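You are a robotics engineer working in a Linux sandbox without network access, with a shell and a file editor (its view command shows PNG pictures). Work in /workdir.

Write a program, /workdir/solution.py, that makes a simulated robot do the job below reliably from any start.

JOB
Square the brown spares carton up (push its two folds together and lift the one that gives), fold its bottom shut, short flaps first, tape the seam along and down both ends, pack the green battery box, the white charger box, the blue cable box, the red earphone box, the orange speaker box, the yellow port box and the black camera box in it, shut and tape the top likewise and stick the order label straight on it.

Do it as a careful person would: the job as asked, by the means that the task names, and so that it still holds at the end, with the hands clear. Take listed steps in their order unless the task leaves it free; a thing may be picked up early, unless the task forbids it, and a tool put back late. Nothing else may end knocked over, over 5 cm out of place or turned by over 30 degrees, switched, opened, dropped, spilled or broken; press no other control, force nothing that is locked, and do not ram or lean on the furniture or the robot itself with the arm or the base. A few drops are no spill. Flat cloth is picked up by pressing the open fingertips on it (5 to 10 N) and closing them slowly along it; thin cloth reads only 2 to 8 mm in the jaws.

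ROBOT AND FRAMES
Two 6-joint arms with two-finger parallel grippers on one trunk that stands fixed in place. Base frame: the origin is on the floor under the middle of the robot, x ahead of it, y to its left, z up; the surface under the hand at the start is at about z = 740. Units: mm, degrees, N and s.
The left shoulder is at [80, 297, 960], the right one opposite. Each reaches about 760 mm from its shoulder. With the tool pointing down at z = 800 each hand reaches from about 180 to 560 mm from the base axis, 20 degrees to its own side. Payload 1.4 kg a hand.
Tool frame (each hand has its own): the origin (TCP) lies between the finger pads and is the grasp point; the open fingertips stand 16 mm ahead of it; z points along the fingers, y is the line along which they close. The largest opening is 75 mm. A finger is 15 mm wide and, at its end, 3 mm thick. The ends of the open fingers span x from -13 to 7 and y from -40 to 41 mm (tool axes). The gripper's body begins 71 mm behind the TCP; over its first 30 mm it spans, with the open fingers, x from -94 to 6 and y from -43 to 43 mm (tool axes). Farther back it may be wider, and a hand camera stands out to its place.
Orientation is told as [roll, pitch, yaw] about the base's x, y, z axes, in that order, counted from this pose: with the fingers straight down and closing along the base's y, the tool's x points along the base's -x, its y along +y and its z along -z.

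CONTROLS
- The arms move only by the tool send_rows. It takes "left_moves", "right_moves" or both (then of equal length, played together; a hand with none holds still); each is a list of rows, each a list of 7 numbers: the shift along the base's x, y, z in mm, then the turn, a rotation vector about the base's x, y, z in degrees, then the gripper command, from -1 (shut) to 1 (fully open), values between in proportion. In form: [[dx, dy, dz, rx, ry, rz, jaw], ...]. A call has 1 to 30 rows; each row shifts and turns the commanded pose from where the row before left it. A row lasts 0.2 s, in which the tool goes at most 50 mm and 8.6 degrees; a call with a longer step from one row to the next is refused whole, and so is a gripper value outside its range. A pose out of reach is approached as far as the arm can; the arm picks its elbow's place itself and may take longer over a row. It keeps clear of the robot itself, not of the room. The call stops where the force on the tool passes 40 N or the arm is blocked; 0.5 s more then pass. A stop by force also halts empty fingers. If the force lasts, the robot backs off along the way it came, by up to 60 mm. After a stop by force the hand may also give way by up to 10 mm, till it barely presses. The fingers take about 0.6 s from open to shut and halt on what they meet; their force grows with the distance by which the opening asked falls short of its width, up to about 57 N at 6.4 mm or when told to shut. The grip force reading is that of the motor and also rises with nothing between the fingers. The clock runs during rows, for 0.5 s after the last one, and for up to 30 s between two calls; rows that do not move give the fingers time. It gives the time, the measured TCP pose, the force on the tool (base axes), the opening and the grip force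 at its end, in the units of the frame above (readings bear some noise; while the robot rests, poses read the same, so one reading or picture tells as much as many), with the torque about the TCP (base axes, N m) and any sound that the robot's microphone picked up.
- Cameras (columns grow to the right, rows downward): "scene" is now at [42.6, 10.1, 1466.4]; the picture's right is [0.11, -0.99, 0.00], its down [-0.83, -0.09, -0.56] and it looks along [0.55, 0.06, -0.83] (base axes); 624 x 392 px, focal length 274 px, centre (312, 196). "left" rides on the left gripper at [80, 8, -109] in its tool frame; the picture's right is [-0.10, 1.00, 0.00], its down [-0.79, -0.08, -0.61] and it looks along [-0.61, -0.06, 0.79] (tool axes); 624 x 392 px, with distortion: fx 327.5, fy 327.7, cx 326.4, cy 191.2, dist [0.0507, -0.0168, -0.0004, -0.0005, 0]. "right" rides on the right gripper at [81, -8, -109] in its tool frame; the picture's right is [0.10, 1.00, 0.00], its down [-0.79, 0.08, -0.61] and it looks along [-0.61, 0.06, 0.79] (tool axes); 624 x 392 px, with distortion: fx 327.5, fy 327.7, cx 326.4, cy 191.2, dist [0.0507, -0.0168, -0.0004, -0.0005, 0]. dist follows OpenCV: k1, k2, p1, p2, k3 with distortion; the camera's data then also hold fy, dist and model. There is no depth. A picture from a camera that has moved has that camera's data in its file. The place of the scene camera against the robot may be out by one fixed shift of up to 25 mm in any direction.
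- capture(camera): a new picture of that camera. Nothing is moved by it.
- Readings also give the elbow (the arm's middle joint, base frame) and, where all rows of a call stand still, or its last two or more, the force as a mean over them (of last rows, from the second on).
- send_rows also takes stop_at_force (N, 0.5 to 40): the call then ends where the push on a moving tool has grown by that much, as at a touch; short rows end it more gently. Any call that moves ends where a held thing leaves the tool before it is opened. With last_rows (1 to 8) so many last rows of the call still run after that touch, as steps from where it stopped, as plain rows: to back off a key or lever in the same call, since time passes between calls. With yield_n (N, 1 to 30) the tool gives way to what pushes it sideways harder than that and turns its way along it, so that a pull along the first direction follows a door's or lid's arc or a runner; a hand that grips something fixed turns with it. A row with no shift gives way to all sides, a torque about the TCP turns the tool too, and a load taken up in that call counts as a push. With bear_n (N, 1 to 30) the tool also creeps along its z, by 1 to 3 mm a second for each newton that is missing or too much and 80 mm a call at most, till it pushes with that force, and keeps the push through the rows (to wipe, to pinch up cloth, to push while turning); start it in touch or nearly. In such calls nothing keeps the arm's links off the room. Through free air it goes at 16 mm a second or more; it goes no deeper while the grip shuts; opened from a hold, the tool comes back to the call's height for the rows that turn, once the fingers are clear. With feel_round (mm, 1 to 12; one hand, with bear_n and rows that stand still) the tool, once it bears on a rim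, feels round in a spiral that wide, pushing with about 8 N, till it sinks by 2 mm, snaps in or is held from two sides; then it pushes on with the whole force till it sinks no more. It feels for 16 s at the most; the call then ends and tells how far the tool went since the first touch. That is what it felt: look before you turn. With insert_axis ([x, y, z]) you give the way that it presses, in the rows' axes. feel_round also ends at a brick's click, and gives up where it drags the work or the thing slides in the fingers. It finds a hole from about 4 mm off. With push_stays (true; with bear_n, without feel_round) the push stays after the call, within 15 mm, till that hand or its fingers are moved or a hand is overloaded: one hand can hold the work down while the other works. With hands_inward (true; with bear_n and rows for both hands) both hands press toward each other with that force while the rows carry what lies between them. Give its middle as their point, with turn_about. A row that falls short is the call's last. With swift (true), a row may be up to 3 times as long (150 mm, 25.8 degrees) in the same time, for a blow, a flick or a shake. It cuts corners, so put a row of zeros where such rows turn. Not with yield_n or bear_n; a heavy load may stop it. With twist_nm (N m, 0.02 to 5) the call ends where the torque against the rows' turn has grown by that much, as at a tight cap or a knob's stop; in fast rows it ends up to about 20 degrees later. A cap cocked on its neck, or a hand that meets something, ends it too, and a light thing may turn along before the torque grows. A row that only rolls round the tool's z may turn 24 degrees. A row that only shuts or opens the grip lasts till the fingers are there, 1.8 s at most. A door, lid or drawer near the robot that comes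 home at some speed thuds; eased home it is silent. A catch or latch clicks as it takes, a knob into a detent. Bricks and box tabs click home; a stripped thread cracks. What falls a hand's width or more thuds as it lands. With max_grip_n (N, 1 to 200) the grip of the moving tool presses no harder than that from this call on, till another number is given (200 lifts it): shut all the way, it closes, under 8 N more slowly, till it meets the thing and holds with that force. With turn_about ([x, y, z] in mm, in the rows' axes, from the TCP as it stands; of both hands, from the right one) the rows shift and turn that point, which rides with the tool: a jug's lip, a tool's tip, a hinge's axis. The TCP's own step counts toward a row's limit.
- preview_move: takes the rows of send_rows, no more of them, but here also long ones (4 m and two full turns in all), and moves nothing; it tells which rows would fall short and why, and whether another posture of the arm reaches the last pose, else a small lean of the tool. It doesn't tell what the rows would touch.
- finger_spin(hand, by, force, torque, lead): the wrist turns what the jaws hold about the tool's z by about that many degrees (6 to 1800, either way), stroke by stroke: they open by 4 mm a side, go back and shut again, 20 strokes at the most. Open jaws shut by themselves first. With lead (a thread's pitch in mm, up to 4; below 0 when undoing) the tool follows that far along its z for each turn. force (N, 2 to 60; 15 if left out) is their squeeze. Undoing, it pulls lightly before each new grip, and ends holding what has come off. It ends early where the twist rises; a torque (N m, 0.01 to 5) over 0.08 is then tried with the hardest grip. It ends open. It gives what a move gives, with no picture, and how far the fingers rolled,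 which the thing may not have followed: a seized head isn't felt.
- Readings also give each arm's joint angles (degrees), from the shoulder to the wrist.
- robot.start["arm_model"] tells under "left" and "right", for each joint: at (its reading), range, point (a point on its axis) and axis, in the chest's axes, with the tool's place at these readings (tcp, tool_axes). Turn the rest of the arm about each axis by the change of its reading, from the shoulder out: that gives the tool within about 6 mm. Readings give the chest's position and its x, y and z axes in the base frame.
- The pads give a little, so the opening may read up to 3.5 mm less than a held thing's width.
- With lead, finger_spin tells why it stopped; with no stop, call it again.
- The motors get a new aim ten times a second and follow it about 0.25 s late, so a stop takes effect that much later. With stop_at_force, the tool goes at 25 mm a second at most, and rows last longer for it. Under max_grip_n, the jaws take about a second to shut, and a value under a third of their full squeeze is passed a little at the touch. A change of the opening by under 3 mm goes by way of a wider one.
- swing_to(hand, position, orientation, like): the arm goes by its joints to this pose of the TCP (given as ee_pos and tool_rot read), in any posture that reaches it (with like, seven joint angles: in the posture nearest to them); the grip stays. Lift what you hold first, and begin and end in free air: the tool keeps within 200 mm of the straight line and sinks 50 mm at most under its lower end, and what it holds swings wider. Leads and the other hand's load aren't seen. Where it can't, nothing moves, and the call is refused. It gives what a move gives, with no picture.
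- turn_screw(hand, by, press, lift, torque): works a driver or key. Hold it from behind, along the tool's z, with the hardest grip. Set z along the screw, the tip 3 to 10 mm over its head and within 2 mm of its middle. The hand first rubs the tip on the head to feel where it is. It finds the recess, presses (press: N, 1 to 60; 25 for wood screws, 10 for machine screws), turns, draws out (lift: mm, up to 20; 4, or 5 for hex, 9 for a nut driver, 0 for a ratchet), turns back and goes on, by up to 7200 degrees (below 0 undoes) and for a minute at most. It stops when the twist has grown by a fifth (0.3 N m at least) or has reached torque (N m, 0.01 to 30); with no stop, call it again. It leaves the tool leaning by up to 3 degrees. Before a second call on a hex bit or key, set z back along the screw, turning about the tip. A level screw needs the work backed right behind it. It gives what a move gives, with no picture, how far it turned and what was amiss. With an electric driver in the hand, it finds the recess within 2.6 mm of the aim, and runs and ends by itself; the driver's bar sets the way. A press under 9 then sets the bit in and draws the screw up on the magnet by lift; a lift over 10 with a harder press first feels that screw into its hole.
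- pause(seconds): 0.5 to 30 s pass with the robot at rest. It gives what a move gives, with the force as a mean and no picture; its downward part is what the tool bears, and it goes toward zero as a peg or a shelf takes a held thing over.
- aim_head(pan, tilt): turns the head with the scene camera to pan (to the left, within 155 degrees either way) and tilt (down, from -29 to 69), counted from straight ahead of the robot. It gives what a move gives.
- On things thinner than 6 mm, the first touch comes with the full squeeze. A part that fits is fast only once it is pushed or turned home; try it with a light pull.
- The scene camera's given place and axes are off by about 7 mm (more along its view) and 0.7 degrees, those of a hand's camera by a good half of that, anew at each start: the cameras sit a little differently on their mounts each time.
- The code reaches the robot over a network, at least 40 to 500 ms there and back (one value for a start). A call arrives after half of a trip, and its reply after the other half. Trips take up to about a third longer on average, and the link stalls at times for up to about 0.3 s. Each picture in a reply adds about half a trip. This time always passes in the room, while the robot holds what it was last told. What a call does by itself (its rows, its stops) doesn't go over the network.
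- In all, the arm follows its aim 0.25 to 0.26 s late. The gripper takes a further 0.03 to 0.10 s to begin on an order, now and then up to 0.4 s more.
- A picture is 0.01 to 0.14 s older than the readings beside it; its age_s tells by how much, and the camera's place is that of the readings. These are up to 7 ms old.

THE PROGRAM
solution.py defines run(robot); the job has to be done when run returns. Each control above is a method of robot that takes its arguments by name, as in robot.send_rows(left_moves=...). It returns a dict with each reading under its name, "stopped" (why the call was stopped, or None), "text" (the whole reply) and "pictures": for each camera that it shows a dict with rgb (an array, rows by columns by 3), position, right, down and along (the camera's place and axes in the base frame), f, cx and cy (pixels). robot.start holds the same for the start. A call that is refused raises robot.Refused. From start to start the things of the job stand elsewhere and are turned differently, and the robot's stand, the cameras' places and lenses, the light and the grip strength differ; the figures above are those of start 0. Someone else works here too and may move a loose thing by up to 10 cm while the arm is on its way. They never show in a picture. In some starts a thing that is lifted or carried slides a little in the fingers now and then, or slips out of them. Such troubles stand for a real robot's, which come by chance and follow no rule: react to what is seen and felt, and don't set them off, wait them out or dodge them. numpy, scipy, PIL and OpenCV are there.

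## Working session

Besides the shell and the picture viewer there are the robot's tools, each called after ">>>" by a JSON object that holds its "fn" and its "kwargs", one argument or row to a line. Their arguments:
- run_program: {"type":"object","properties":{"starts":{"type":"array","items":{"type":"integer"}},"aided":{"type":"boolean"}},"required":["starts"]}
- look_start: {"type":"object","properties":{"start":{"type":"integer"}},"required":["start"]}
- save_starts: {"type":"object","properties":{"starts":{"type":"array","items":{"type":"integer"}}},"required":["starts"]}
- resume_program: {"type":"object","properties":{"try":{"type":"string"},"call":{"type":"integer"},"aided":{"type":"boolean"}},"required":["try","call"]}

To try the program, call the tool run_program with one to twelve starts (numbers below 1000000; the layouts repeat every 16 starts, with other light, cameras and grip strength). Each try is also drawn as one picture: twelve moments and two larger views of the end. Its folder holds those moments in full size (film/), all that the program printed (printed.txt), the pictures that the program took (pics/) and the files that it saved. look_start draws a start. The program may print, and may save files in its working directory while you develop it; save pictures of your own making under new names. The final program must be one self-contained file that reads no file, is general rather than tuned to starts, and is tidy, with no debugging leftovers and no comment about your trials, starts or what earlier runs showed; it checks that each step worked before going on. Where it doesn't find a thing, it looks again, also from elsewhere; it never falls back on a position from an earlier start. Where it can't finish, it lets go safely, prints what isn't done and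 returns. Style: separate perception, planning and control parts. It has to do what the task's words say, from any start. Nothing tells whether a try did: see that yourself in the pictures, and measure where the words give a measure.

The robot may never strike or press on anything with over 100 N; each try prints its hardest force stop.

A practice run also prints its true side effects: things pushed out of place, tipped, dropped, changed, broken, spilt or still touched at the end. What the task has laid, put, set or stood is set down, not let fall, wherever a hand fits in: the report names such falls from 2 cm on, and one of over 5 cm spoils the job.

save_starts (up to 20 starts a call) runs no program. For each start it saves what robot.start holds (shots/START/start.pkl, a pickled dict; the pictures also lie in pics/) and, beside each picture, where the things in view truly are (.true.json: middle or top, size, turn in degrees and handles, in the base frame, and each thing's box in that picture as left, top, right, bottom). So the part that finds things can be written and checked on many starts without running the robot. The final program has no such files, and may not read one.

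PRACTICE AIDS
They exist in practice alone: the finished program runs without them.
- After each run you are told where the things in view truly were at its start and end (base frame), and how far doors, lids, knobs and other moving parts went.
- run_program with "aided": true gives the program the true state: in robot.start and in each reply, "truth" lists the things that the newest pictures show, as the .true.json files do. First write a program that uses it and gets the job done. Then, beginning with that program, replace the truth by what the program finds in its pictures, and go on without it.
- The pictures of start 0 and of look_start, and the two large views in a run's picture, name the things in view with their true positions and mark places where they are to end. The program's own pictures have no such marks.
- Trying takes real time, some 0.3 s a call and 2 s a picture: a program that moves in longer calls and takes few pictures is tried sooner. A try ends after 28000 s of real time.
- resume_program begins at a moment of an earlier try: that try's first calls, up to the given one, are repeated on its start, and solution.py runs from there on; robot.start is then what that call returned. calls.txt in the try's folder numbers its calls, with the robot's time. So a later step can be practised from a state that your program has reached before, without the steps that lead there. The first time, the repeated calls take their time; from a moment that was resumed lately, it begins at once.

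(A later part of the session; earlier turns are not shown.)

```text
truly, at the start (base frame, mm): brown spares carton middle [443.0, 59.0, 742.0], turned -92.0 degrees; green battery box middle [350.0, 286.0, 749.0], turned 46.0 degrees; brown spares carton inside top [399.0, 61.0, 828.0], turned -92.0 degrees; white charger box middle [427.0, 401.0, 757.0], turned -130.0 degrees; blue cable box middle [513.0, 240.0, 752.0], turned 85.0 degrees; red earphone box middle [248.0, 265.0, 754.0], turned -9.0 degrees; orange speaker box middle [539.0, 401.0, 753.0], turned 68.0 degrees; yellow port box middle [291.0, -266.0, 750.0], turned -83.0 degrees; black camera box middle [322.0, 396.0, 751.0], turned -93.0 degrees; order label middle [659.0, -309.0, 815.0], turned -127.0 degrees; brown spares carton back bottom flap middle [343.0, -107.0, 752.0], turned to 0.0 degrees (shut 90.0, open 0.0); brown spares carton left bottom flap middle [355.0, 97.0, 749.0], turned to 0.0 degrees (shut 90.0, open 0.0); brown spares carton front bottom flap middle [349.0, 62.0, 742.0], turned to 0.0 degrees (shut 90.0, open 0.0); brown spares carton back wall middle [437.0, -111.0, 752.0], turned to 178.0 degrees (shut 90.0, open 0.0); brown spares carton left wall middle [444.0, 94.0, 749.0], turned to 2.0 degrees (shut 90.0, open 0.0); brown spares carton left top flap middle [534.0, 91.0, 749.0], turned to 0.0 degrees (shut 90.0, open 0.0)
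truly, at the end (base frame, mm): brown spares carton middle [478.0, -18.0, 792.0], turned -91.0 degrees; green battery box middle [418.0, -90.0, 756.0], turned -1.0 degrees; brown spares carton inside top [392.0, -17.0, 748.0], turned -91.0 degrees; white charger box middle [427.0, 401.0, 757.0], turned -130.0 degrees; red earphone box middle [248.0, 265.0, 754.0], turned -9.0 degrees; orange speaker box middle [539.0, 401.0, 753.0], turned 68.0 degrees; yellow port box middle [419.0, 48.0, 757.0], turned -1.0 degrees; black camera box middle [322.0, 396.0, 751.0], turned -93.0 degrees; order label middle [659.0, -309.0, 815.0], turned -127.0 degrees; brown spares carton right top flap middle [390.0, -136.0, 882.0], turned to 7.7 degrees (shut 90.0, open 0.0); brown spares carton left top flap middle [393.0, 98.0, 882.0], turned to 5.7 degrees (shut 90.0, open 0.0); brown spares carton back top flap middle [304.0, -22.0, 886.0], turned to -1.0 degrees (shut 90.0, open 0.0); brown spares carton right wall middle [390.0, -142.0, 792.0], turned to 88.1 degrees (shut 90.0, open 0.0); red tape gun middle [400.0, -306.0, 769.0], turned 5.0 degrees; brown spares carton left wall middle [393.0, 102.0, 792.0], turned to 88.1 degrees (shut 90.0, open 0.0); brown spares carton front top flap middle [478.0, -18.0, 886.0], turned to 1.2 degrees (shut 90.0, open 0.0)
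truly, parts that move: brown spares carton back bottom flap turns from 90 (shut) to 0 (open) degrees: 0 at the start, -1.5 to 90.3 on the way, 90 at the end; brown spares carton left bottom flap turns from 90 (shut) to 0 (open) degrees: 0 at the start, 0 to 148.3 on the way, 89.8 at the end; brown spares carton front bottom flap turns from 90 (shut) to 0 (open) degrees: 0 at the start, -1.5 to 90.3 on the way, 90.1 at the end; brown spares carton back wall turns from 90 (shut) to 0 (open) degrees: 178 at the start, 45 to 178 on the way, 91.9 at the end; brown spares carton left wall turns from 90 (shut) to 0 (open) degrees: 2 at the start, 2 to 135 on the way, 88.1 at the end; brown spares carton left top flap turns from 90 (shut) to 0 (open) degrees: 0 at the start, 0 to 18.3 on the way, 5.7 at the end; brown spares carton front top flap turns from 90 (shut) to 0 (open) degrees: 0 at the start, 0 to 2.1 on the way, 1.2 at the end; brown spares carton back top flap turns from 90 (shut) to 0 (open) degrees: 0 at the start, -1.4 to 0.4 on the way, -1 at the end
Drawing back, as the red box cannot be taken as it lies.
Drawing back, as the red box cannot be taken as it lies.
Drawing back, as the red box cannot be taken as it lies.
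Drawing back, as a box is not to be seen.
Stopped at step 14, as a box is not to be seen.
Not done: pack the red box; pack the white box; pack the black box; pack the orange box; fold the short flaps of the top; turn the top's seam to the gun; shut and tape the top; stick the label on.
#504 1133s end real 906 cpu 25

start 76: the program ran to its end; ended at 1212 s after 572 calls; force stops 0; side effects: none; picture: runs/072_start76/film.png
truly, at the start (base frame, mm): brown spares carton middle [411.0, -13.0, 742.0], turned -88.0 degrees; green battery box middle [467.0, 193.0, 749.0], turned -117.0 degrees; brown spares carton inside top [367.0, -15.0, 828.0], turned -88.0 degrees; white charger box middle [581.0, 145.0, 757.0], turned 12.0 degrees; blue cable box middle [591.0, 327.0, 752.0], turned -174.0 degrees; red earphone box middle [292.0, 251.0, 754.0], turned -63.0 degrees; orange speaker box middle [272.0, 159.0, 753.0], turned -174.0 degrees; yellow port box middle [288.0, -342.0, 750.0], turned -72.0 degrees; black camera box middle [381.0, 210.0, 751.0], turned -159.0 degrees; order label middle [641.0, -430.0, 815.0], turned -135.0 degrees; brown spares carton back bottom flap middle [324.0, -186.0, 752.0], turned to 0.0 degrees (shut 90.0, open 0.0); brown spares carton front bottom flap middle [318.0, -16.0, 742.0], turned to 0.0 degrees (shut 90.0, open 0.0); brown spares carton left bottom flap middle [320.0, 19.0, 749.0], turned to 0.0 degrees (shut 90.0, open 0.0); brown spares carton back wall middle [418.0, -183.0, 752.0], turned to 178.0 degrees (shut 90.0, open 0.0); brown spares carton left wall middle [410.0, 22.0, 749.0], turned to 2.0 degrees (shut 90.0, open 0.0); brown spares carton back top flap middle [512.0, -179.0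, 752.0], turned to 0.0 degrees (shut 90.0, open 0.0)
truly, at the end (base frame, mm): brown spares carton middle [464.0, 53.0, 792.0], turned -28.0 degrees; order label middle [641.0, -430.0, 815.0], turned -135.0 degrees; brown spares carton back top flap middle [406.0, -63.0, 843.0], turned to 90.1 degrees (shut 90.0, open 0.0); brown spares carton left top flap middle [356.0, 14.0, 839.0], turned to 90.0 degrees (shut 90.0, open 0.0); red tape gun middle [398.0, -405.0, 769.0], turned 5.0 degrees; brown spares carton back wall middle [385.0, -101.0, 792.0], turned to 91.4 degrees (shut 90.0, open 0.0); brown spares carton left wall middle [318.0, 34.0, 792.0], turned to 88.6 degrees (shut 90.0, open 0.0); brown spares carton front top flap middle [444.0, 15.0, 843.0], turned to 90.3 degrees (shut 90.0, open 0.0); brown spares carton right top flap middle [493.0, -62.0, 839.0], turned to 90.0 degrees (shut 90.0, open 0.0)
truly, parts that move: brown spares carton back bottom flap turns from 90 (shut) to 0 (open) degrees: 0 at the start, 0 to 90.3 on the way, 90 at the end; brown spares carton front bottom flap turns from 90 (shut) to 0 (open) degrees: 0 at the start, -0.2 to 90.3 on the way, 90 at the end; brown spares carton left bottom flap turns from 90 (shut) to 0 (open) degrees: 0 at the start, 0 to 147.2 on the way, 89.7 at the end; brown spares carton back wall turns from 90 (shut) to 0 (open) degrees: 178 at the start, 45 to 178 on the way, 91.4 at the end; brown spares carton left wall turns from 90 (shut) to 0 (open) degrees: 2 at the start, 2 to 135 on the way, 88.6 at the end; brown spares carton back top flap turns from 90 (shut) to 0 (open) degrees: 0 at the start, -1.1 to 90.3 on the way, 90.1 at the end; brown spares carton left top flap turns from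 90 (shut) to 0 (open) degrees: 0 at the start, 0 to 145.9 on the way, 90 at the end; brown spares carton front top flap turns from 90 (shut) to 0 (open) degrees: 0 at the start, 0 to 90.3 on the way, 90.3 at the end
Drawing back, as the left hand has missed its grasp.
#479 1050s !! heard: thud | stopped in row 30 (right hand): the held thing left the tool; the commanded pose is now the measured one
Drawing back, as stopped in row 30 (right hand): the held thing left the tool; the commanded pose is now the measured one.
Drawing back, as the label cannot be brought to the carton.
Drawing back, as the label cannot be brought to the carton.
Drawing back, as the label cannot be brought to the carton.
Drawing back, as the label cannot be brought to the carton.
Stopped at step 21, as the label cannot be brought to the carton.
#545 1167s !! stopped in row 3 (right hand): the held thing left the tool; the commanded pose is now the measured one
Drawing back, as stopped in row 3 (right hand): the held thing left the tool; the commanded pose is now the measured one.
Not done: stick the label on.
#572 1211s end real 1031 cpu 21

start 77: the program ran to its end; ended at 1066 s after 451 calls; force stops 0; side effects: none; picture: runs/072_start77/film.png
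truly, at the start (base frame, mm): brown spares carton middle [485.0, -22.0, 742.0], turned -97.0 degrees; green battery box middle [647.0, 178.0, 749.0], turned -165.0 degrees; brown spares carton inside top [441.0, -17.0, 828.0], turned -97.0 degrees; white charger box middle [418.0, 159.0, 757.0], turned -19.0 degrees; blue cable box middle [641.0, -160.0, 752.0], turned 147.0 degrees; red earphone box middle [543.0, 206.0, 754.0], turned 25.0 degrees; orange speaker box middle [556.0, 314.0, 753.0], turned 155.0 degrees; yellow port box middle [393.0, -358.0, 750.0], turned -76.0 degrees; black camera box middle [362.0, 262.0, 751.0], turned -11.0 degrees; order label middle [749.0, -395.0, 815.0], turned -138.0 degrees; brown spares carton back bottom flap middle [372.0, -180.0, 752.0], turned to 0.0 degrees (shut 90.0, open 0.0); brown spares carton front bottom flap middle [392.0, -11.0, 742.0], turned to 0.0 degrees (shut 90.0, open 0.0); brown spares carton back wall middle [465.0, -191.0, 752.0], turned to 178.0 degrees (shut 90.0, open 0.0); brown spares carton left bottom flap middle [400.0, 23.0, 749.0], turned to 0.0 degrees (shut 90.0, open 0.0); brown spares carton left wall middle [489.0, 13.0, 749.0], turned to 2.0 degrees (shut 90.0, open 0.0); brown spares carton back top flap middle [558.0, -202.0, 752.0], turned to 0.0 degrees (shut 90.0, open 0.0)
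truly, at the end (base frame, mm): brown spares carton middle [476.0, 57.0, 792.0], turned -28.0 degrees; order label middle [431.0, -71.0, 845.0], turned -119.0 degrees; brown spares carton back top flap middle [417.0, -59.0, 843.0], turned to 90.2 degrees (shut 90.0, open 0.0); brown spares carton left top flap middle [367.0, 18.0, 839.0], turned to 90.0 degrees (shut 90.0, open 0.0); brown spares carton back wall middle [397.0, -97.0, 792.0], turned to 91.3 degrees (shut 90.0, open 0.0); brown spares carton left wall middle [329.0, 38.0, 792.0], turned to 88.7 degrees (shut 90.0, open 0.0); brown spares carton front top flap middle [455.0, 19.0, 843.0], turned to 90.2 degrees (shut 90.0, open 0.0); brown spares carton right top flap middle [505.0, -58.0, 839.0], turned to 90.2 degrees (shut 90.0, open 0.0); red tape gun middle [501.0, -410.0, 769.0], turned 5.0 degrees
truly, parts that move: brown spares carton back bottom flap turns from 90 (shut) to 0 (open) degrees: 0 at the start, -0.1 to 90.3 on the way, 90 at the end; brown spares carton front bottom flap turns from 90 (shut) to 0 (open) degrees: 0 at the start, -0.5 to 90.3 on the way, 90 at the end; brown spares carton back wall turns from 90 (shut) to 0 (open) degrees: 178 at the start, 45 to 178 on the way, 91.3 at the end; brown spares carton left bottom flap turns from 90 (shut) to 0 (open) degrees: 0 at the start, 0 to 147 on the way, 89.7 at the end; brown spares carton left wall turns from 90 (shut) to 0 (open) degrees: 2 at the start, 2 to 135 on the way, 88.7 at the end; brown spares carton back top flap turns from 90 (shut) to 0 (open) degrees: 0 at the start, -1.2 to 90.3 on the way, 90.2 at the end; brown spares carton left top flap turns from 90 (shut) to 0 (open) degrees: 0 at the start, 0 to 141.3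 on the way, 90 at the end; brown spares carton front top flap turns from 90 (shut) to 0 (open) degrees: 0 at the start, 0 to 90.3 on the way, 90.2 at the end
The order is packed, taped and labelled.
#451 1065s end real 932 cpu 13

start 78: the program ran to its end; ended at 1075 s after 516 calls; force stops 1, the hardest at 40 N; side effects: none; picture: runs/072_start78/film.png
truly, at the start (base frame, mm): brown spares carton middle [384.0, 27.0, 742.0], turned -89.0 degrees; green battery box middle [382.0, 243.0, 749.0], turned -172.0 degrees; brown spares carton inside top [339.0, 26.0, 828.0], turned -89.0 degrees; white charger box middle [529.0, 246.0, 757.0], turned -84.0 degrees; blue cable box middle [591.0, 34.0, 752.0], turned 92.0 degrees; red earphone box middle [274.0, 233.0, 754.0], turned -178.0 degrees; orange speaker box middle [591.0, 138.0, 753.0], turned 133.0 degrees; yellow port box middle [309.0, -320.0, 750.0], turned -91.0 degrees; black camera box middle [527.0, 343.0, 751.0], turned 163.0 degrees; order label middle [663.0, -357.0, 815.0], turned -122.0 degrees; brown spares carton back bottom flap middle [294.0, -145.0, 752.0], turned to 0.0 degrees (shut 90.0, open 0.0); brown spares carton back wall middle [387.0, -143.0, 752.0], turned to 178.0 degrees (shut 90.0, open 0.0); brown spares carton front bottom flap middle [290.0, 25.0, 742.0], turned to 0.0 degrees (shut 90.0, open 0.0); brown spares carton back top flap middle [481.0, -141.0, 752.0], turned to 0.0 degrees (shut 90.0, open 0.0); brown spares carton left bottom flap middle [293.0, 60.0, 749.0], turned to 0.0 degrees (shut 90.0, open 0.0); brown spares carton left wall middle [383.0, 62.0, 749.0], turned to 2.0 degrees (shut 90.0, open 0.0)
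truly, at the end (base frame, mm): brown spares carton middle [453.0, 60.0, 792.0], turned -28.0 degrees; order label middle [409.0, -66.0, 845.0], turned -119.0 degrees; brown spares carton back top flap middle [394.0, -56.0, 843.0], turned to 90.2 degrees (shut 90.0, open 0.0); red tape gun middle [401.0, -356.0, 769.0], turned 6.0 degrees; brown spares carton back wall middle [374.0, -94.0, 792.0], turned to 91.2 degrees (shut 90.0, open 0.0); brown spares carton left top flap middle [344.0, 21.0, 839.0], turned to 89.9 degrees (shut 90.0, open 0.0); brown spares carton left wall middle [306.0, 40.0, 792.0], turned to 88.8 degrees (shut 90.0, open 0.0); brown spares carton front top flap middle [433.0, 22.0, 843.0], turned to 90.2 degrees (shut 90.0, open 0.0); brown spares carton right top flap middle [482.0, -55.0, 839.0], turned to 89.9 degrees (shut 90.0, open 0.0)
truly, parts that move: brown spares carton back bottom flap turns from 90 (shut) to 0 (open) degrees: 0 at the start, 0 to 90.3 on the way, 90 at the end; brown spares carton back wall turns from 90 (shut) to 0 (open) degrees: 178 at the start, 45 to 178 on the way, 91.2 at the end; brown spares carton front bottom flap turns from 90 (shut) to 0 (open) degrees: 0 at the start, 0 to 90.3 on the way, 90 at the end; brown spares carton back top flap turns from 90 (shut) to 0 (open) degrees: 0 at the start, -1.1 to 90.3 on the way, 90.2 at the end; brown spares carton left bottom flap turns from 90 (shut) to 0 (open) degrees: 0 at the start, 0 to 148.8 on the way, 89.7 at the end; brown spares carton left wall turns from 90 (shut) to 0 (open) degrees: 2 at the start, 2 to 135 on the way, 88.8 at the end; brown spares carton left top flap turns from 90 (shut) to 0 (open) degrees: 0 at the start, -2.2 to 145.9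 on the way, 89.9 at the end; brown spares carton front top flap turns from 90 (shut) to 0 (open) degrees: 0 at the start, 0 to 90.3 on the way, 90.2 at the end
#55 108s !! stopped in row 3 (right hand): the force on the tool passed its limit at 40 N (the readings are from after the stop); the commanded pose is now the measured one
Drawing back, as stopped in row 3 (right hand): the force on the tool passed its limit at 40 N (the readings are from after the stop); the commanded pose is now the measured one.
The order is packed, taped and labelled.
#516 1075s end real 926 cpu 16

start 79: the program ran to its end; ended at 1090 s after 496 calls; force stops 0; side effects: none; picture: runs/072_start79/film.png
truly, at the start (base frame, mm): brown spares carton middle [442.0, 14.0, 742.0], turned -76.0 degrees; green battery box middle [480.0, 229.0, 749.0], turned -152.0 degrees; brown spares carton inside top [398.0, 3.0, 828.0], turned -76.0 degrees; white charger box middle [363.0, 198.0, 757.0], turned -40.0 degrees; blue cable box middle [599.0, 231.0, 752.0], turned -86.0 degrees; red earphone box middle [333.0, 285.0, 754.0], turned -99.0 degrees; orange speaker box middle [536.0, 362.0, 753.0], turned -75.0 degrees; yellow port box middle [345.0, -327.0, 750.0], turned -100.0 degrees; black camera box middle [421.0, 325.0, 751.0], turned 45.0 degrees; brown spares carton back bottom flap middle [393.0, -174.0, 752.0], turned to 0.0 degrees (shut 90.0, open 0.0); brown spares carton front bottom flap middle [351.0, -9.0, 742.0], turned to 0.0 degrees (shut 90.0, open 0.0); brown spares carton left bottom flap middle [346.0, 26.0, 749.0], turned to 0.0 degrees (shut 90.0, open 0.0); brown spares carton back wall middle [484.0, -151.0, 752.0], turned to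 178.0 degrees (shut 90.0, open 0.0); brown spares carton left wall middle [433.0, 48.0, 749.0], turned to 2.0 degrees (shut 90.0, open 0.0); open hand-over box middle [560.0, 550.0, 782.0], turned 0.0 degrees; brown spares carton back top flap middle [575.0, -127.0, 752.0], turned to 0.0 degrees (shut 90.0, open 0.0)
truly, at the end (base frame, mm): brown spares carton middle [464.0, 55.0, 792.0], turned -28.0 degrees; order label middle [424.0, -72.0, 845.0], turned -118.0 degrees; brown spares carton back top flap middle [407.0, -62.0, 843.0], turned to 90.2 degrees (shut 90.0, open 0.0); brown spares carton back wall middle [387.0, -100.0, 792.0], turned to 91.4 degrees (shut 90.0, open 0.0); brown spares carton left top flap middle [356.0, 15.0, 839.0], turned to 89.9 degrees (shut 90.0, open 0.0); red tape gun middle [455.0, -353.0, 769.0], turned 5.0 degrees; brown spares carton left wall middle [318.0, 34.0, 792.0], turned to 88.6 degrees (shut 90.0, open 0.0); brown spares carton front top flap middle [444.0, 17.0, 843.0], turned to 90.2 degrees (shut 90.0, open 0.0); brown spares carton right top flap middle [495.0, -60.0, 839.0], turned to 89.9 degrees (shut 90.0, open 0.0)
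truly, parts that move: brown spares carton back bottom flap turns from 90 (shut) to 0 (open) degrees: 0 at the start, 0 to 90.3 on the way, 90 at the end; brown spares carton front bottom flap turns from 90 (shut) to 0 (open) degrees: 0 at the start, -0.2 to 90.3 on the way, 90 at the end; brown spares carton left bottom flap turns from 90 (shut) to 0 (open) degrees: 0 at the start, 0 to 149.1 on the way, 89.7 at the end; brown spares carton back wall turns from 90 (shut) to 0 (open) degrees: 178 at the start, 45 to 178 on the way, 91.4 at the end; brown spares carton left wall turns from 90 (shut) to 0 (open) degrees: 2 at the start, 2 to 135 on the way, 88.6 at the end; brown spares carton back top flap turns from 90 (shut) to 0 (open) degrees: 0 at the start, -0.9 to 90.3 on the way, 90.2 at the end; brown spares carton left top flap turns from 90 (shut) to 0 (open) degrees: 0 at the start, -1.5 to 145.9 on the way, 89.9 at the end; brown spares carton front top flap turns from 90 (shut) to 0 (open) degrees: 0 at the start, 0 to 90.3 on the way, 90.2 at the end
Drawing back, as the gun has moved.
The order is packed, taped and labelled.
#496 1089s end real 932 cpu 17

start 80: the program ran to its end; ended at 1089 s after 508 calls; force stops 0; side effects: none; picture: runs/072_start80/film.png
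truly, at the start (base frame, mm): brown spares carton middle [473.0, 75.0, 742.0], turned -93.0 degrees; green battery box middle [448.0, 280.0, 749.0], turned 18.0 degrees; brown spares carton inside top [428.0, 78.0, 828.0], turned -93.0 degrees; white charger box middle [670.0, 267.0, 757.0], turned -80.0 degrees; blue cable box middle [664.0, 361.0, 752.0], turned 154.0 degrees; red earphone box middle [353.0, 334.0, 754.0], turned -74.0 degrees; orange speaker box middle [561.0, 253.0, 753.0], turned -110.0 degrees; yellow port box middle [396.0, -295.0, 750.0], turned -60.0 degrees; black camera box middle [667.0, 99.0, 751.0], turned -27.0 degrees; order label middle [728.0, -385.0, 815.0], turned -133.0 degrees; brown spares carton back bottom flap middle [370.0, -89.0, 752.0], turned to 0.0 degrees (shut 90.0, open 0.0); brown spares carton front bottom flap middle [379.0, 80.0, 742.0], turned to 0.0 degrees (shut 90.0, open 0.0); brown spares carton back wall middle [464.0, -94.0, 752.0], turned to 178.0 degrees (shut 90.0, open 0.0); brown spares carton left bottom flap middle [385.0, 115.0, 749.0], turned to 0.0 degrees (shut 90.0, open 0.0); brown spares carton left wall middle [475.0, 111.0, 749.0], turned to 2.0 degrees (shut 90.0, open 0.0); open hand-over box middle [610.0, 550.0, 782.0], turned 0.0 degrees
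truly, at the end (base frame, mm): brown spares carton middle [479.0, 51.0, 792.0], turned -30.0 degrees; order label middle [431.0, -75.0, 845.0], turned -121.0 degrees; brown spares carton back top flap middle [415.0, -63.0, 843.0], turned to 90.2 degrees (shut 90.0, open 0.0); brown spares carton left top flap middle [368.0, 16.0, 839.0], turned to 90.0 degrees (shut 90.0, open 0.0); brown spares carton back wall middle [393.0, -100.0, 792.0], turned to 90.9 degrees (shut 90.0, open 0.0); brown spares carton left wall middle [331.0, 37.0, 792.0], turned to 89.1 degrees (shut 90.0, open 0.0); brown spares carton front top flap middle [457.0, 14.0, 843.0], turned to 90.2 degrees (shut 90.0, open 0.0); brown spares carton right top flap middle [503.0, -65.0, 839.0], turned to 90.0 degrees (shut 90.0, open 0.0); red tape gun middle [495.0, -354.0, 769.0], turned 4.0 degrees
truly, parts that move: brown spares carton back bottom flap turns from 90 (shut) to 0 (open) degrees: 0 at the start, 0 to 90.3 on the way, 90 at the end; brown spares carton front bottom flap turns from 90 (shut) to 0 (open) degrees: 0 at the start, -0.7 to 90.3 on the way, 90 at the end; brown spares carton back wall turns from 90 (shut) to 0 (open) degrees: 178 at the start, 45 to 178 on the way, 90.9 at the end; brown spares carton left bottom flap turns from 90 (shut) to 0 (open) degrees: 0 at the start, 0 to 148.8 on the way, 89.7 at the end; brown spares carton left wall turns from 90 (shut) to 0 (open) degrees: 2 at the start, 2 to 135 on the way, 89.1 at the end; brown spares carton left top flap turns from 90 (shut) to 0 (open) degrees: 0 at the start, -3.3 to 145.9 on the way, 90 at the end; brown spares carton front top flap turns from 90 (shut) to 0 (open) degrees: 0 at the start, 0 to 90.3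 on the way, 90.2 at the end; brown spares carton back top flap turns from 90 (shut) to 0 (open) degrees: 0 at the start, -1.6 to 90.3 on the way, 90.2 at the end
#40 88s !! stopped in row 5 (right hand): the held thing left the tool; the commanded pose is now the measured one
Drawing back, as stopped in row 5 (right hand): the held thing left the tool; the commanded pose is now the measured one.
The order is packed, taped and labelled.
#508 1088s end real 927 cpu 15

start 81: the program ran to its end; ended at 1279 s after 527 calls; force stops 0; side effects: none; picture: runs/072_start81/film.png
truly, at the start (base frame, mm): brown spares carton middle [481.0, -13.0, 742.0], turned -78.0 degrees; green battery box middle [421.0, 178.0, 749.0], turned -148.0 degrees; brown spares carton inside top [437.0, -22.0, 828.0], turned -78.0 degrees; white charger box middle [668.0, 93.0, 757.0], turned -106.0 degrees; blue cable box middle [521.0, 216.0, 752.0], turned -36.0 degrees; red earphone box middle [330.0, 151.0, 754.0], turned 172.0 degrees; orange speaker box middle [680.0, 304.0, 753.0], turned 73.0 degrees; yellow port box middle [378.0, -378.0, 750.0], turned -55.0 degrees; black camera box middle [624.0, 223.0, 751.0], turned -133.0 degrees; order label middle [728.0, -431.0, 815.0], turned -120.0 degrees; brown spares carton front bottom flap middle [389.0, -33.0, 742.0], turned to 0.0 degrees (shut 90.0, open 0.0); brown spares carton left bottom flap middle [385.0, 3.0, 749.0], turned to 0.0 degrees (shut 90.0, open 0.0); brown spares carton back bottom flap middle [425.0, -199.0, 752.0], turned to 0.0 degrees (shut 90.0, open 0.0); brown spares carton left wall middle [473.0, 22.0, 749.0], turned to 2.0 degrees (shut 90.0, open 0.0); brown spares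 carton back wall middle [517.0, -179.0, 752.0], turned to 178.0 degrees (shut 90.0, open 0.0); open hand-over box middle [610.0, 500.0, 782.0], turned 0.0 degrees
truly, at the end (base frame, mm): brown spares carton middle [479.0, 54.0, 792.0], turned -31.0 degrees; order label middle [431.0, -64.0, 845.0], turned -120.0 degrees; brown spares carton back top flap middle [414.0, -60.0, 843.0], turned to 90.2 degrees (shut 90.0, open 0.0); brown spares carton back wall middle [392.0, -96.0, 792.0], turned to 91.3 degrees (shut 90.0, open 0.0); brown spares carton left top flap middle [369.0, 20.0, 839.0], turned to 89.9 degrees (shut 90.0, open 0.0); brown spares carton left wall middle [331.0, 42.0, 792.0], turned to 88.7 degrees (shut 90.0, open 0.0); brown spares carton front top flap middle [457.0, 17.0, 843.0], turned to 90.2 degrees (shut 90.0, open 0.0); brown spares carton right top flap middle [502.0, -63.0, 839.0], turned to 89.9 degrees (shut 90.0, open 0.0); red tape gun middle [499.0, -414.0, 769.0], turned 5.0 degrees
truly, parts that move: brown spares carton front bottom flap turns from 90 (shut) to 0 (open) degrees: 0 at the start, -0.6 to 90.3 on the way, 90 at the end; brown spares carton left bottom flap turns from 90 (shut) to 0 (open) degrees: 0 at the start, 0 to 148.3 on the way, 89.7 at the end; brown spares carton back bottom flap turns from 90 (shut) to 0 (open) degrees: 0 at the start, 0 to 90.3 on the way, 90 at the end; brown spares carton left wall turns from 90 (shut) to 0 (open) degrees: 2 at the start, 2 to 135 on the way, 88.7 at the end; brown spares carton back wall turns from 90 (shut) to 0 (open) degrees: 178 at the start, 45 to 178 on the way, 91.3 at the end; brown spares carton left top flap turns from 90 (shut) to 0 (open) degrees: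 0 at the start, -4.7 to 145.9 on the way, 89.9 at the end; brown spares carton front top flap turns from 90 (shut) to 0 (open) degrees: 0 at the start, 0 to 90.3 on the way, 90.2 at the end; brown spares carton back top flap turns from 90 (shut) to 0 (open) degrees: 0 at the start, -1.1 to 90.3 on the way, 90.2 at the end
The order is packed, taped and labelled.
#527 1278s end real 1047 cpu 16

start 82: the program ran to its end; ended at 1038 s after 495 calls; force stops 0; side effects: none; picture: runs/072_start82/film.png
truly, at the start (base frame, mm): brown spares carton middle [448.0, 99.0, 742.0], turned -99.0 degrees; green battery box middle [677.0, -11.0, 749.0], turned 13.0 degrees; brown spares carton inside top [404.0, 106.0, 828.0], turned -99.0 degrees; white charger box middle [407.0, 331.0, 757.0], turned -91.0 degrees; blue cable box middle [658.0, 340.0, 752.0], turned 179.0 degrees; red earphone box middle [370.0, 406.0, 754.0], turned 90.0 degrees; orange speaker box middle [528.0, 292.0, 753.0], turned 143.0 degrees; yellow port box middle [375.0, -242.0, 750.0], turned -109.0 degrees; black camera box middle [571.0, 376.0, 751.0], turned -139.0 degrees; order label middle [737.0, -326.0, 815.0], turned -131.0 degrees; brown spares carton back bottom flap middle [329.0, -55.0, 752.0], turned to 0.0 degrees (shut 90.0, open 0.0); brown spares carton left bottom flap middle [364.0, 148.0, 749.0], turned to 0.0 degrees (shut 90.0, open 0.0); brown spares carton back wall middle [422.0, -69.0, 752.0], turned to 178.0 degrees (shut 90.0, open 0.0); brown spares carton front bottom flap middle [355.0, 113.0, 742.0], turned to 0.0 degrees (shut 90.0, open 0.0); brown spares carton left wall middle [453.0, 134.0, 749.0], turned to 2.0 degrees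 (shut 90.0, open 0.0); brown spares carton back top flap middle [515.0, -83.0, 752.0], turned to 0.0 degrees (shut 90.0, open 0.0)
truly, at the end (base frame, mm): brown spares carton middle [484.0, 90.0, 792.0], turned -31.0 degrees; order label middle [436.0, -31.0, 845.0], turned -122.0 degrees; brown spares carton left top flap middle [373.0, 57.0, 839.0], turned to 90.0 degrees (shut 90.0, open 0.0); brown spares carton left wall middle [336.0, 78.0, 792.0], turned to 88.7 degrees (shut 90.0, open 0.0); brown spares carton front top flap middle [461.0, 53.0, 843.0], turned to 90.2 degrees (shut 90.0, open 0.0); brown spares carton back top flap middle [419.0, -23.0, 843.0], turned to 90.3 degrees (shut 90.0, open 0.0); brown spares carton back wall middle [397.0, -60.0, 792.0], turned to 91.3 degrees (shut 90.0, open 0.0); red tape gun middle [494.0, -305.0, 769.0], turned 5.0 degrees; brown spares carton left bottom flap middle [373.0, 57.0, 745.0], turned to 89.7 degrees (shut 90.0, open 0.0); brown spares carton right top flap middle [507.0, -26.0, 839.0], turned to 90.0 degrees (shut 90.0, open 0.0)
truly, parts that move: brown spares carton back bottom flap turns from 90 (shut) to 0 (open) degrees: 0 at the start, 0 to 90.3 on the way, 90 at the end; brown spares carton left bottom flap turns from 90 (shut) to 0 (open) degrees: 0 at the start, 0 to 146.4 on the way, 89.7 at the end; brown spares carton back wall turns from 90 (shut) to 0 (open) degrees: 178 at the start, 45 to 178 on the way, 91.3 at the end; brown spares carton front bottom flap turns from 90 (shut) to 0 (open) degrees: 0 at the start, -0.8 to 90.3 on the way, 90 at the end; brown spares carton left wall turns from 90 (shut) to 0 (open) degrees: 2 at the start, 2 to 135 on the way, 88.7 at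 the end; brown spares carton back top flap turns from 90 (shut) to 0 (open) degrees: 0 at the start, -1.8 to 90.3 on the way, 90.3 at the end; brown spares carton left top flap turns from 90 (shut) to 0 (open) degrees: 0 at the start, -1.5 to 145.9 on the way, 90 at the end; brown spares carton front top flap turns from 90 (shut) to 0 (open) degrees: 0 at the start, 0 to 90.3 on the way, 90.2 at the end
The order is packed, taped and labelled.
#495 1037s end real 877 cpu 16

start 83: the program ran to its end; ended at 1237 s after 568 calls; force stops 0; side effects: none; picture: runs/072_start83/film.png
truly, at the start (base frame, mm): brown spares carton middle [438.0, -83.0, 742.0], turned -75.0 degrees; green battery box middle [665.0, 106.0, 749.0], turned -22.0 degrees; brown spares carton inside top [395.0, -95.0, 828.0], turned -75.0 degrees; white charger box middle [424.0, 133.0, 757.0], turned -151.0 degrees; blue cable box middle [422.0, 255.0, 752.0], turned 6.0 degrees; red earphone box middle [501.0, 237.0, 754.0], turned 18.0 degrees; orange speaker box middle [559.0, 123.0, 753.0], turned 28.0 degrees; yellow port box middle [307.0, -421.0, 750.0], turned -62.0 degrees; black camera box middle [314.0, 229.0, 751.0], turned 8.0 degrees; order label middle [682.0, -482.0, 815.0], turned -143.0 degrees; brown spares carton front bottom flap middle [347.0, -107.0, 742.0], turned to 0.0 degrees (shut 90.0, open 0.0); brown spares carton back bottom flap middle [391.0, -272.0, 752.0], turned to 0.0 degrees (shut 90.0, open 0.0); brown spares carton left bottom flap middle [342.0, -72.0, 749.0], turned to 0.0 degrees (shut 90.0, open 0.0); brown spares carton back wall middle [482.0, -247.0, 752.0], turned to 178.0 degrees (shut 90.0, open 0.0);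 brown spares carton left wall middle [429.0, -49.0, 749.0], turned to 2.0 degrees (shut 90.0, open 0.0); open hand-over box middle [560.0, 450.0, 782.0], turned 0.0 degrees
truly, at the end (base frame, mm): brown spares carton middle [442.0, 64.0, 792.0], turned -27.0 degrees; order label middle [401.0, -65.0, 845.0], turned -118.0 degrees; brown spares carton back top flap middle [386.0, -54.0, 843.0], turned to 90.2 degrees (shut 90.0, open 0.0); brown spares carton back wall middle [366.0, -92.0, 792.0], turned to 91.4 degrees (shut 90.0, open 0.0); brown spares carton left top flap middle [334.0, 22.0, 839.0], turned to 89.9 degrees (shut 90.0, open 0.0); brown spares carton left wall middle [296.0, 41.0, 792.0], turned to 88.6 degrees (shut 90.0, open 0.0); brown spares carton front top flap middle [422.0, 25.0, 843.0], turned to 90.2 degrees (shut 90.0, open 0.0); brown spares carton right top flap middle [473.0, -51.0, 839.0], turned to 89.9 degrees (shut 90.0, open 0.0); red tape gun middle [448.0, -460.0, 769.0], turned 5.0 degrees; brown spares carton back bottom flap middle [386.0, -54.0, 742.0], turned to 90.0 degrees (shut 90.0, open 0.0)
truly, parts that move: brown spares carton front bottom flap turns from 90 (shut) to 0 (open) degrees: 0 at the start, -0.7 to 90.3 on the way, 90 at the end; brown spares carton back bottom flap turns from 90 (shut) to 0 (open) degrees: 0 at the start, 0 to 90.3 on the way, 90 at the end; brown spares carton left bottom flap turns from 90 (shut) to 0 (open) degrees: 0 at the start, 0 to 148.3 on the way, 89.7 at the end; brown spares carton back wall turns from 90 (shut) to 0 (open) degrees: 178 at the start, 45 to 178 on the way, 91.4 at the end; brown spares carton left wall turns from 90 (shut) to 0 (open) degrees: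 2 at the start, 2 to 135 on the way, 88.6 at the end; brown spares carton left top flap turns from 90 (shut) to 0 (open) degrees: 0 at the start, -0.8 to 145.8 on the way, 89.9 at the end; brown spares carton front top flap turns from 90 (shut) to 0 (open) degrees: 0 at the start, 0 to 90.3 on the way, 90.2 at the end; brown spares carton back top flap turns from 90 (shut) to 0 (open) degrees: 0 at the start, -1.4 to 90.3 on the way, 90.2 at the end
Drawing back, as the left hand has missed its grasp.
The order is packed, taped and labelled.
#568 1236s end real 1031 cpu 18
```

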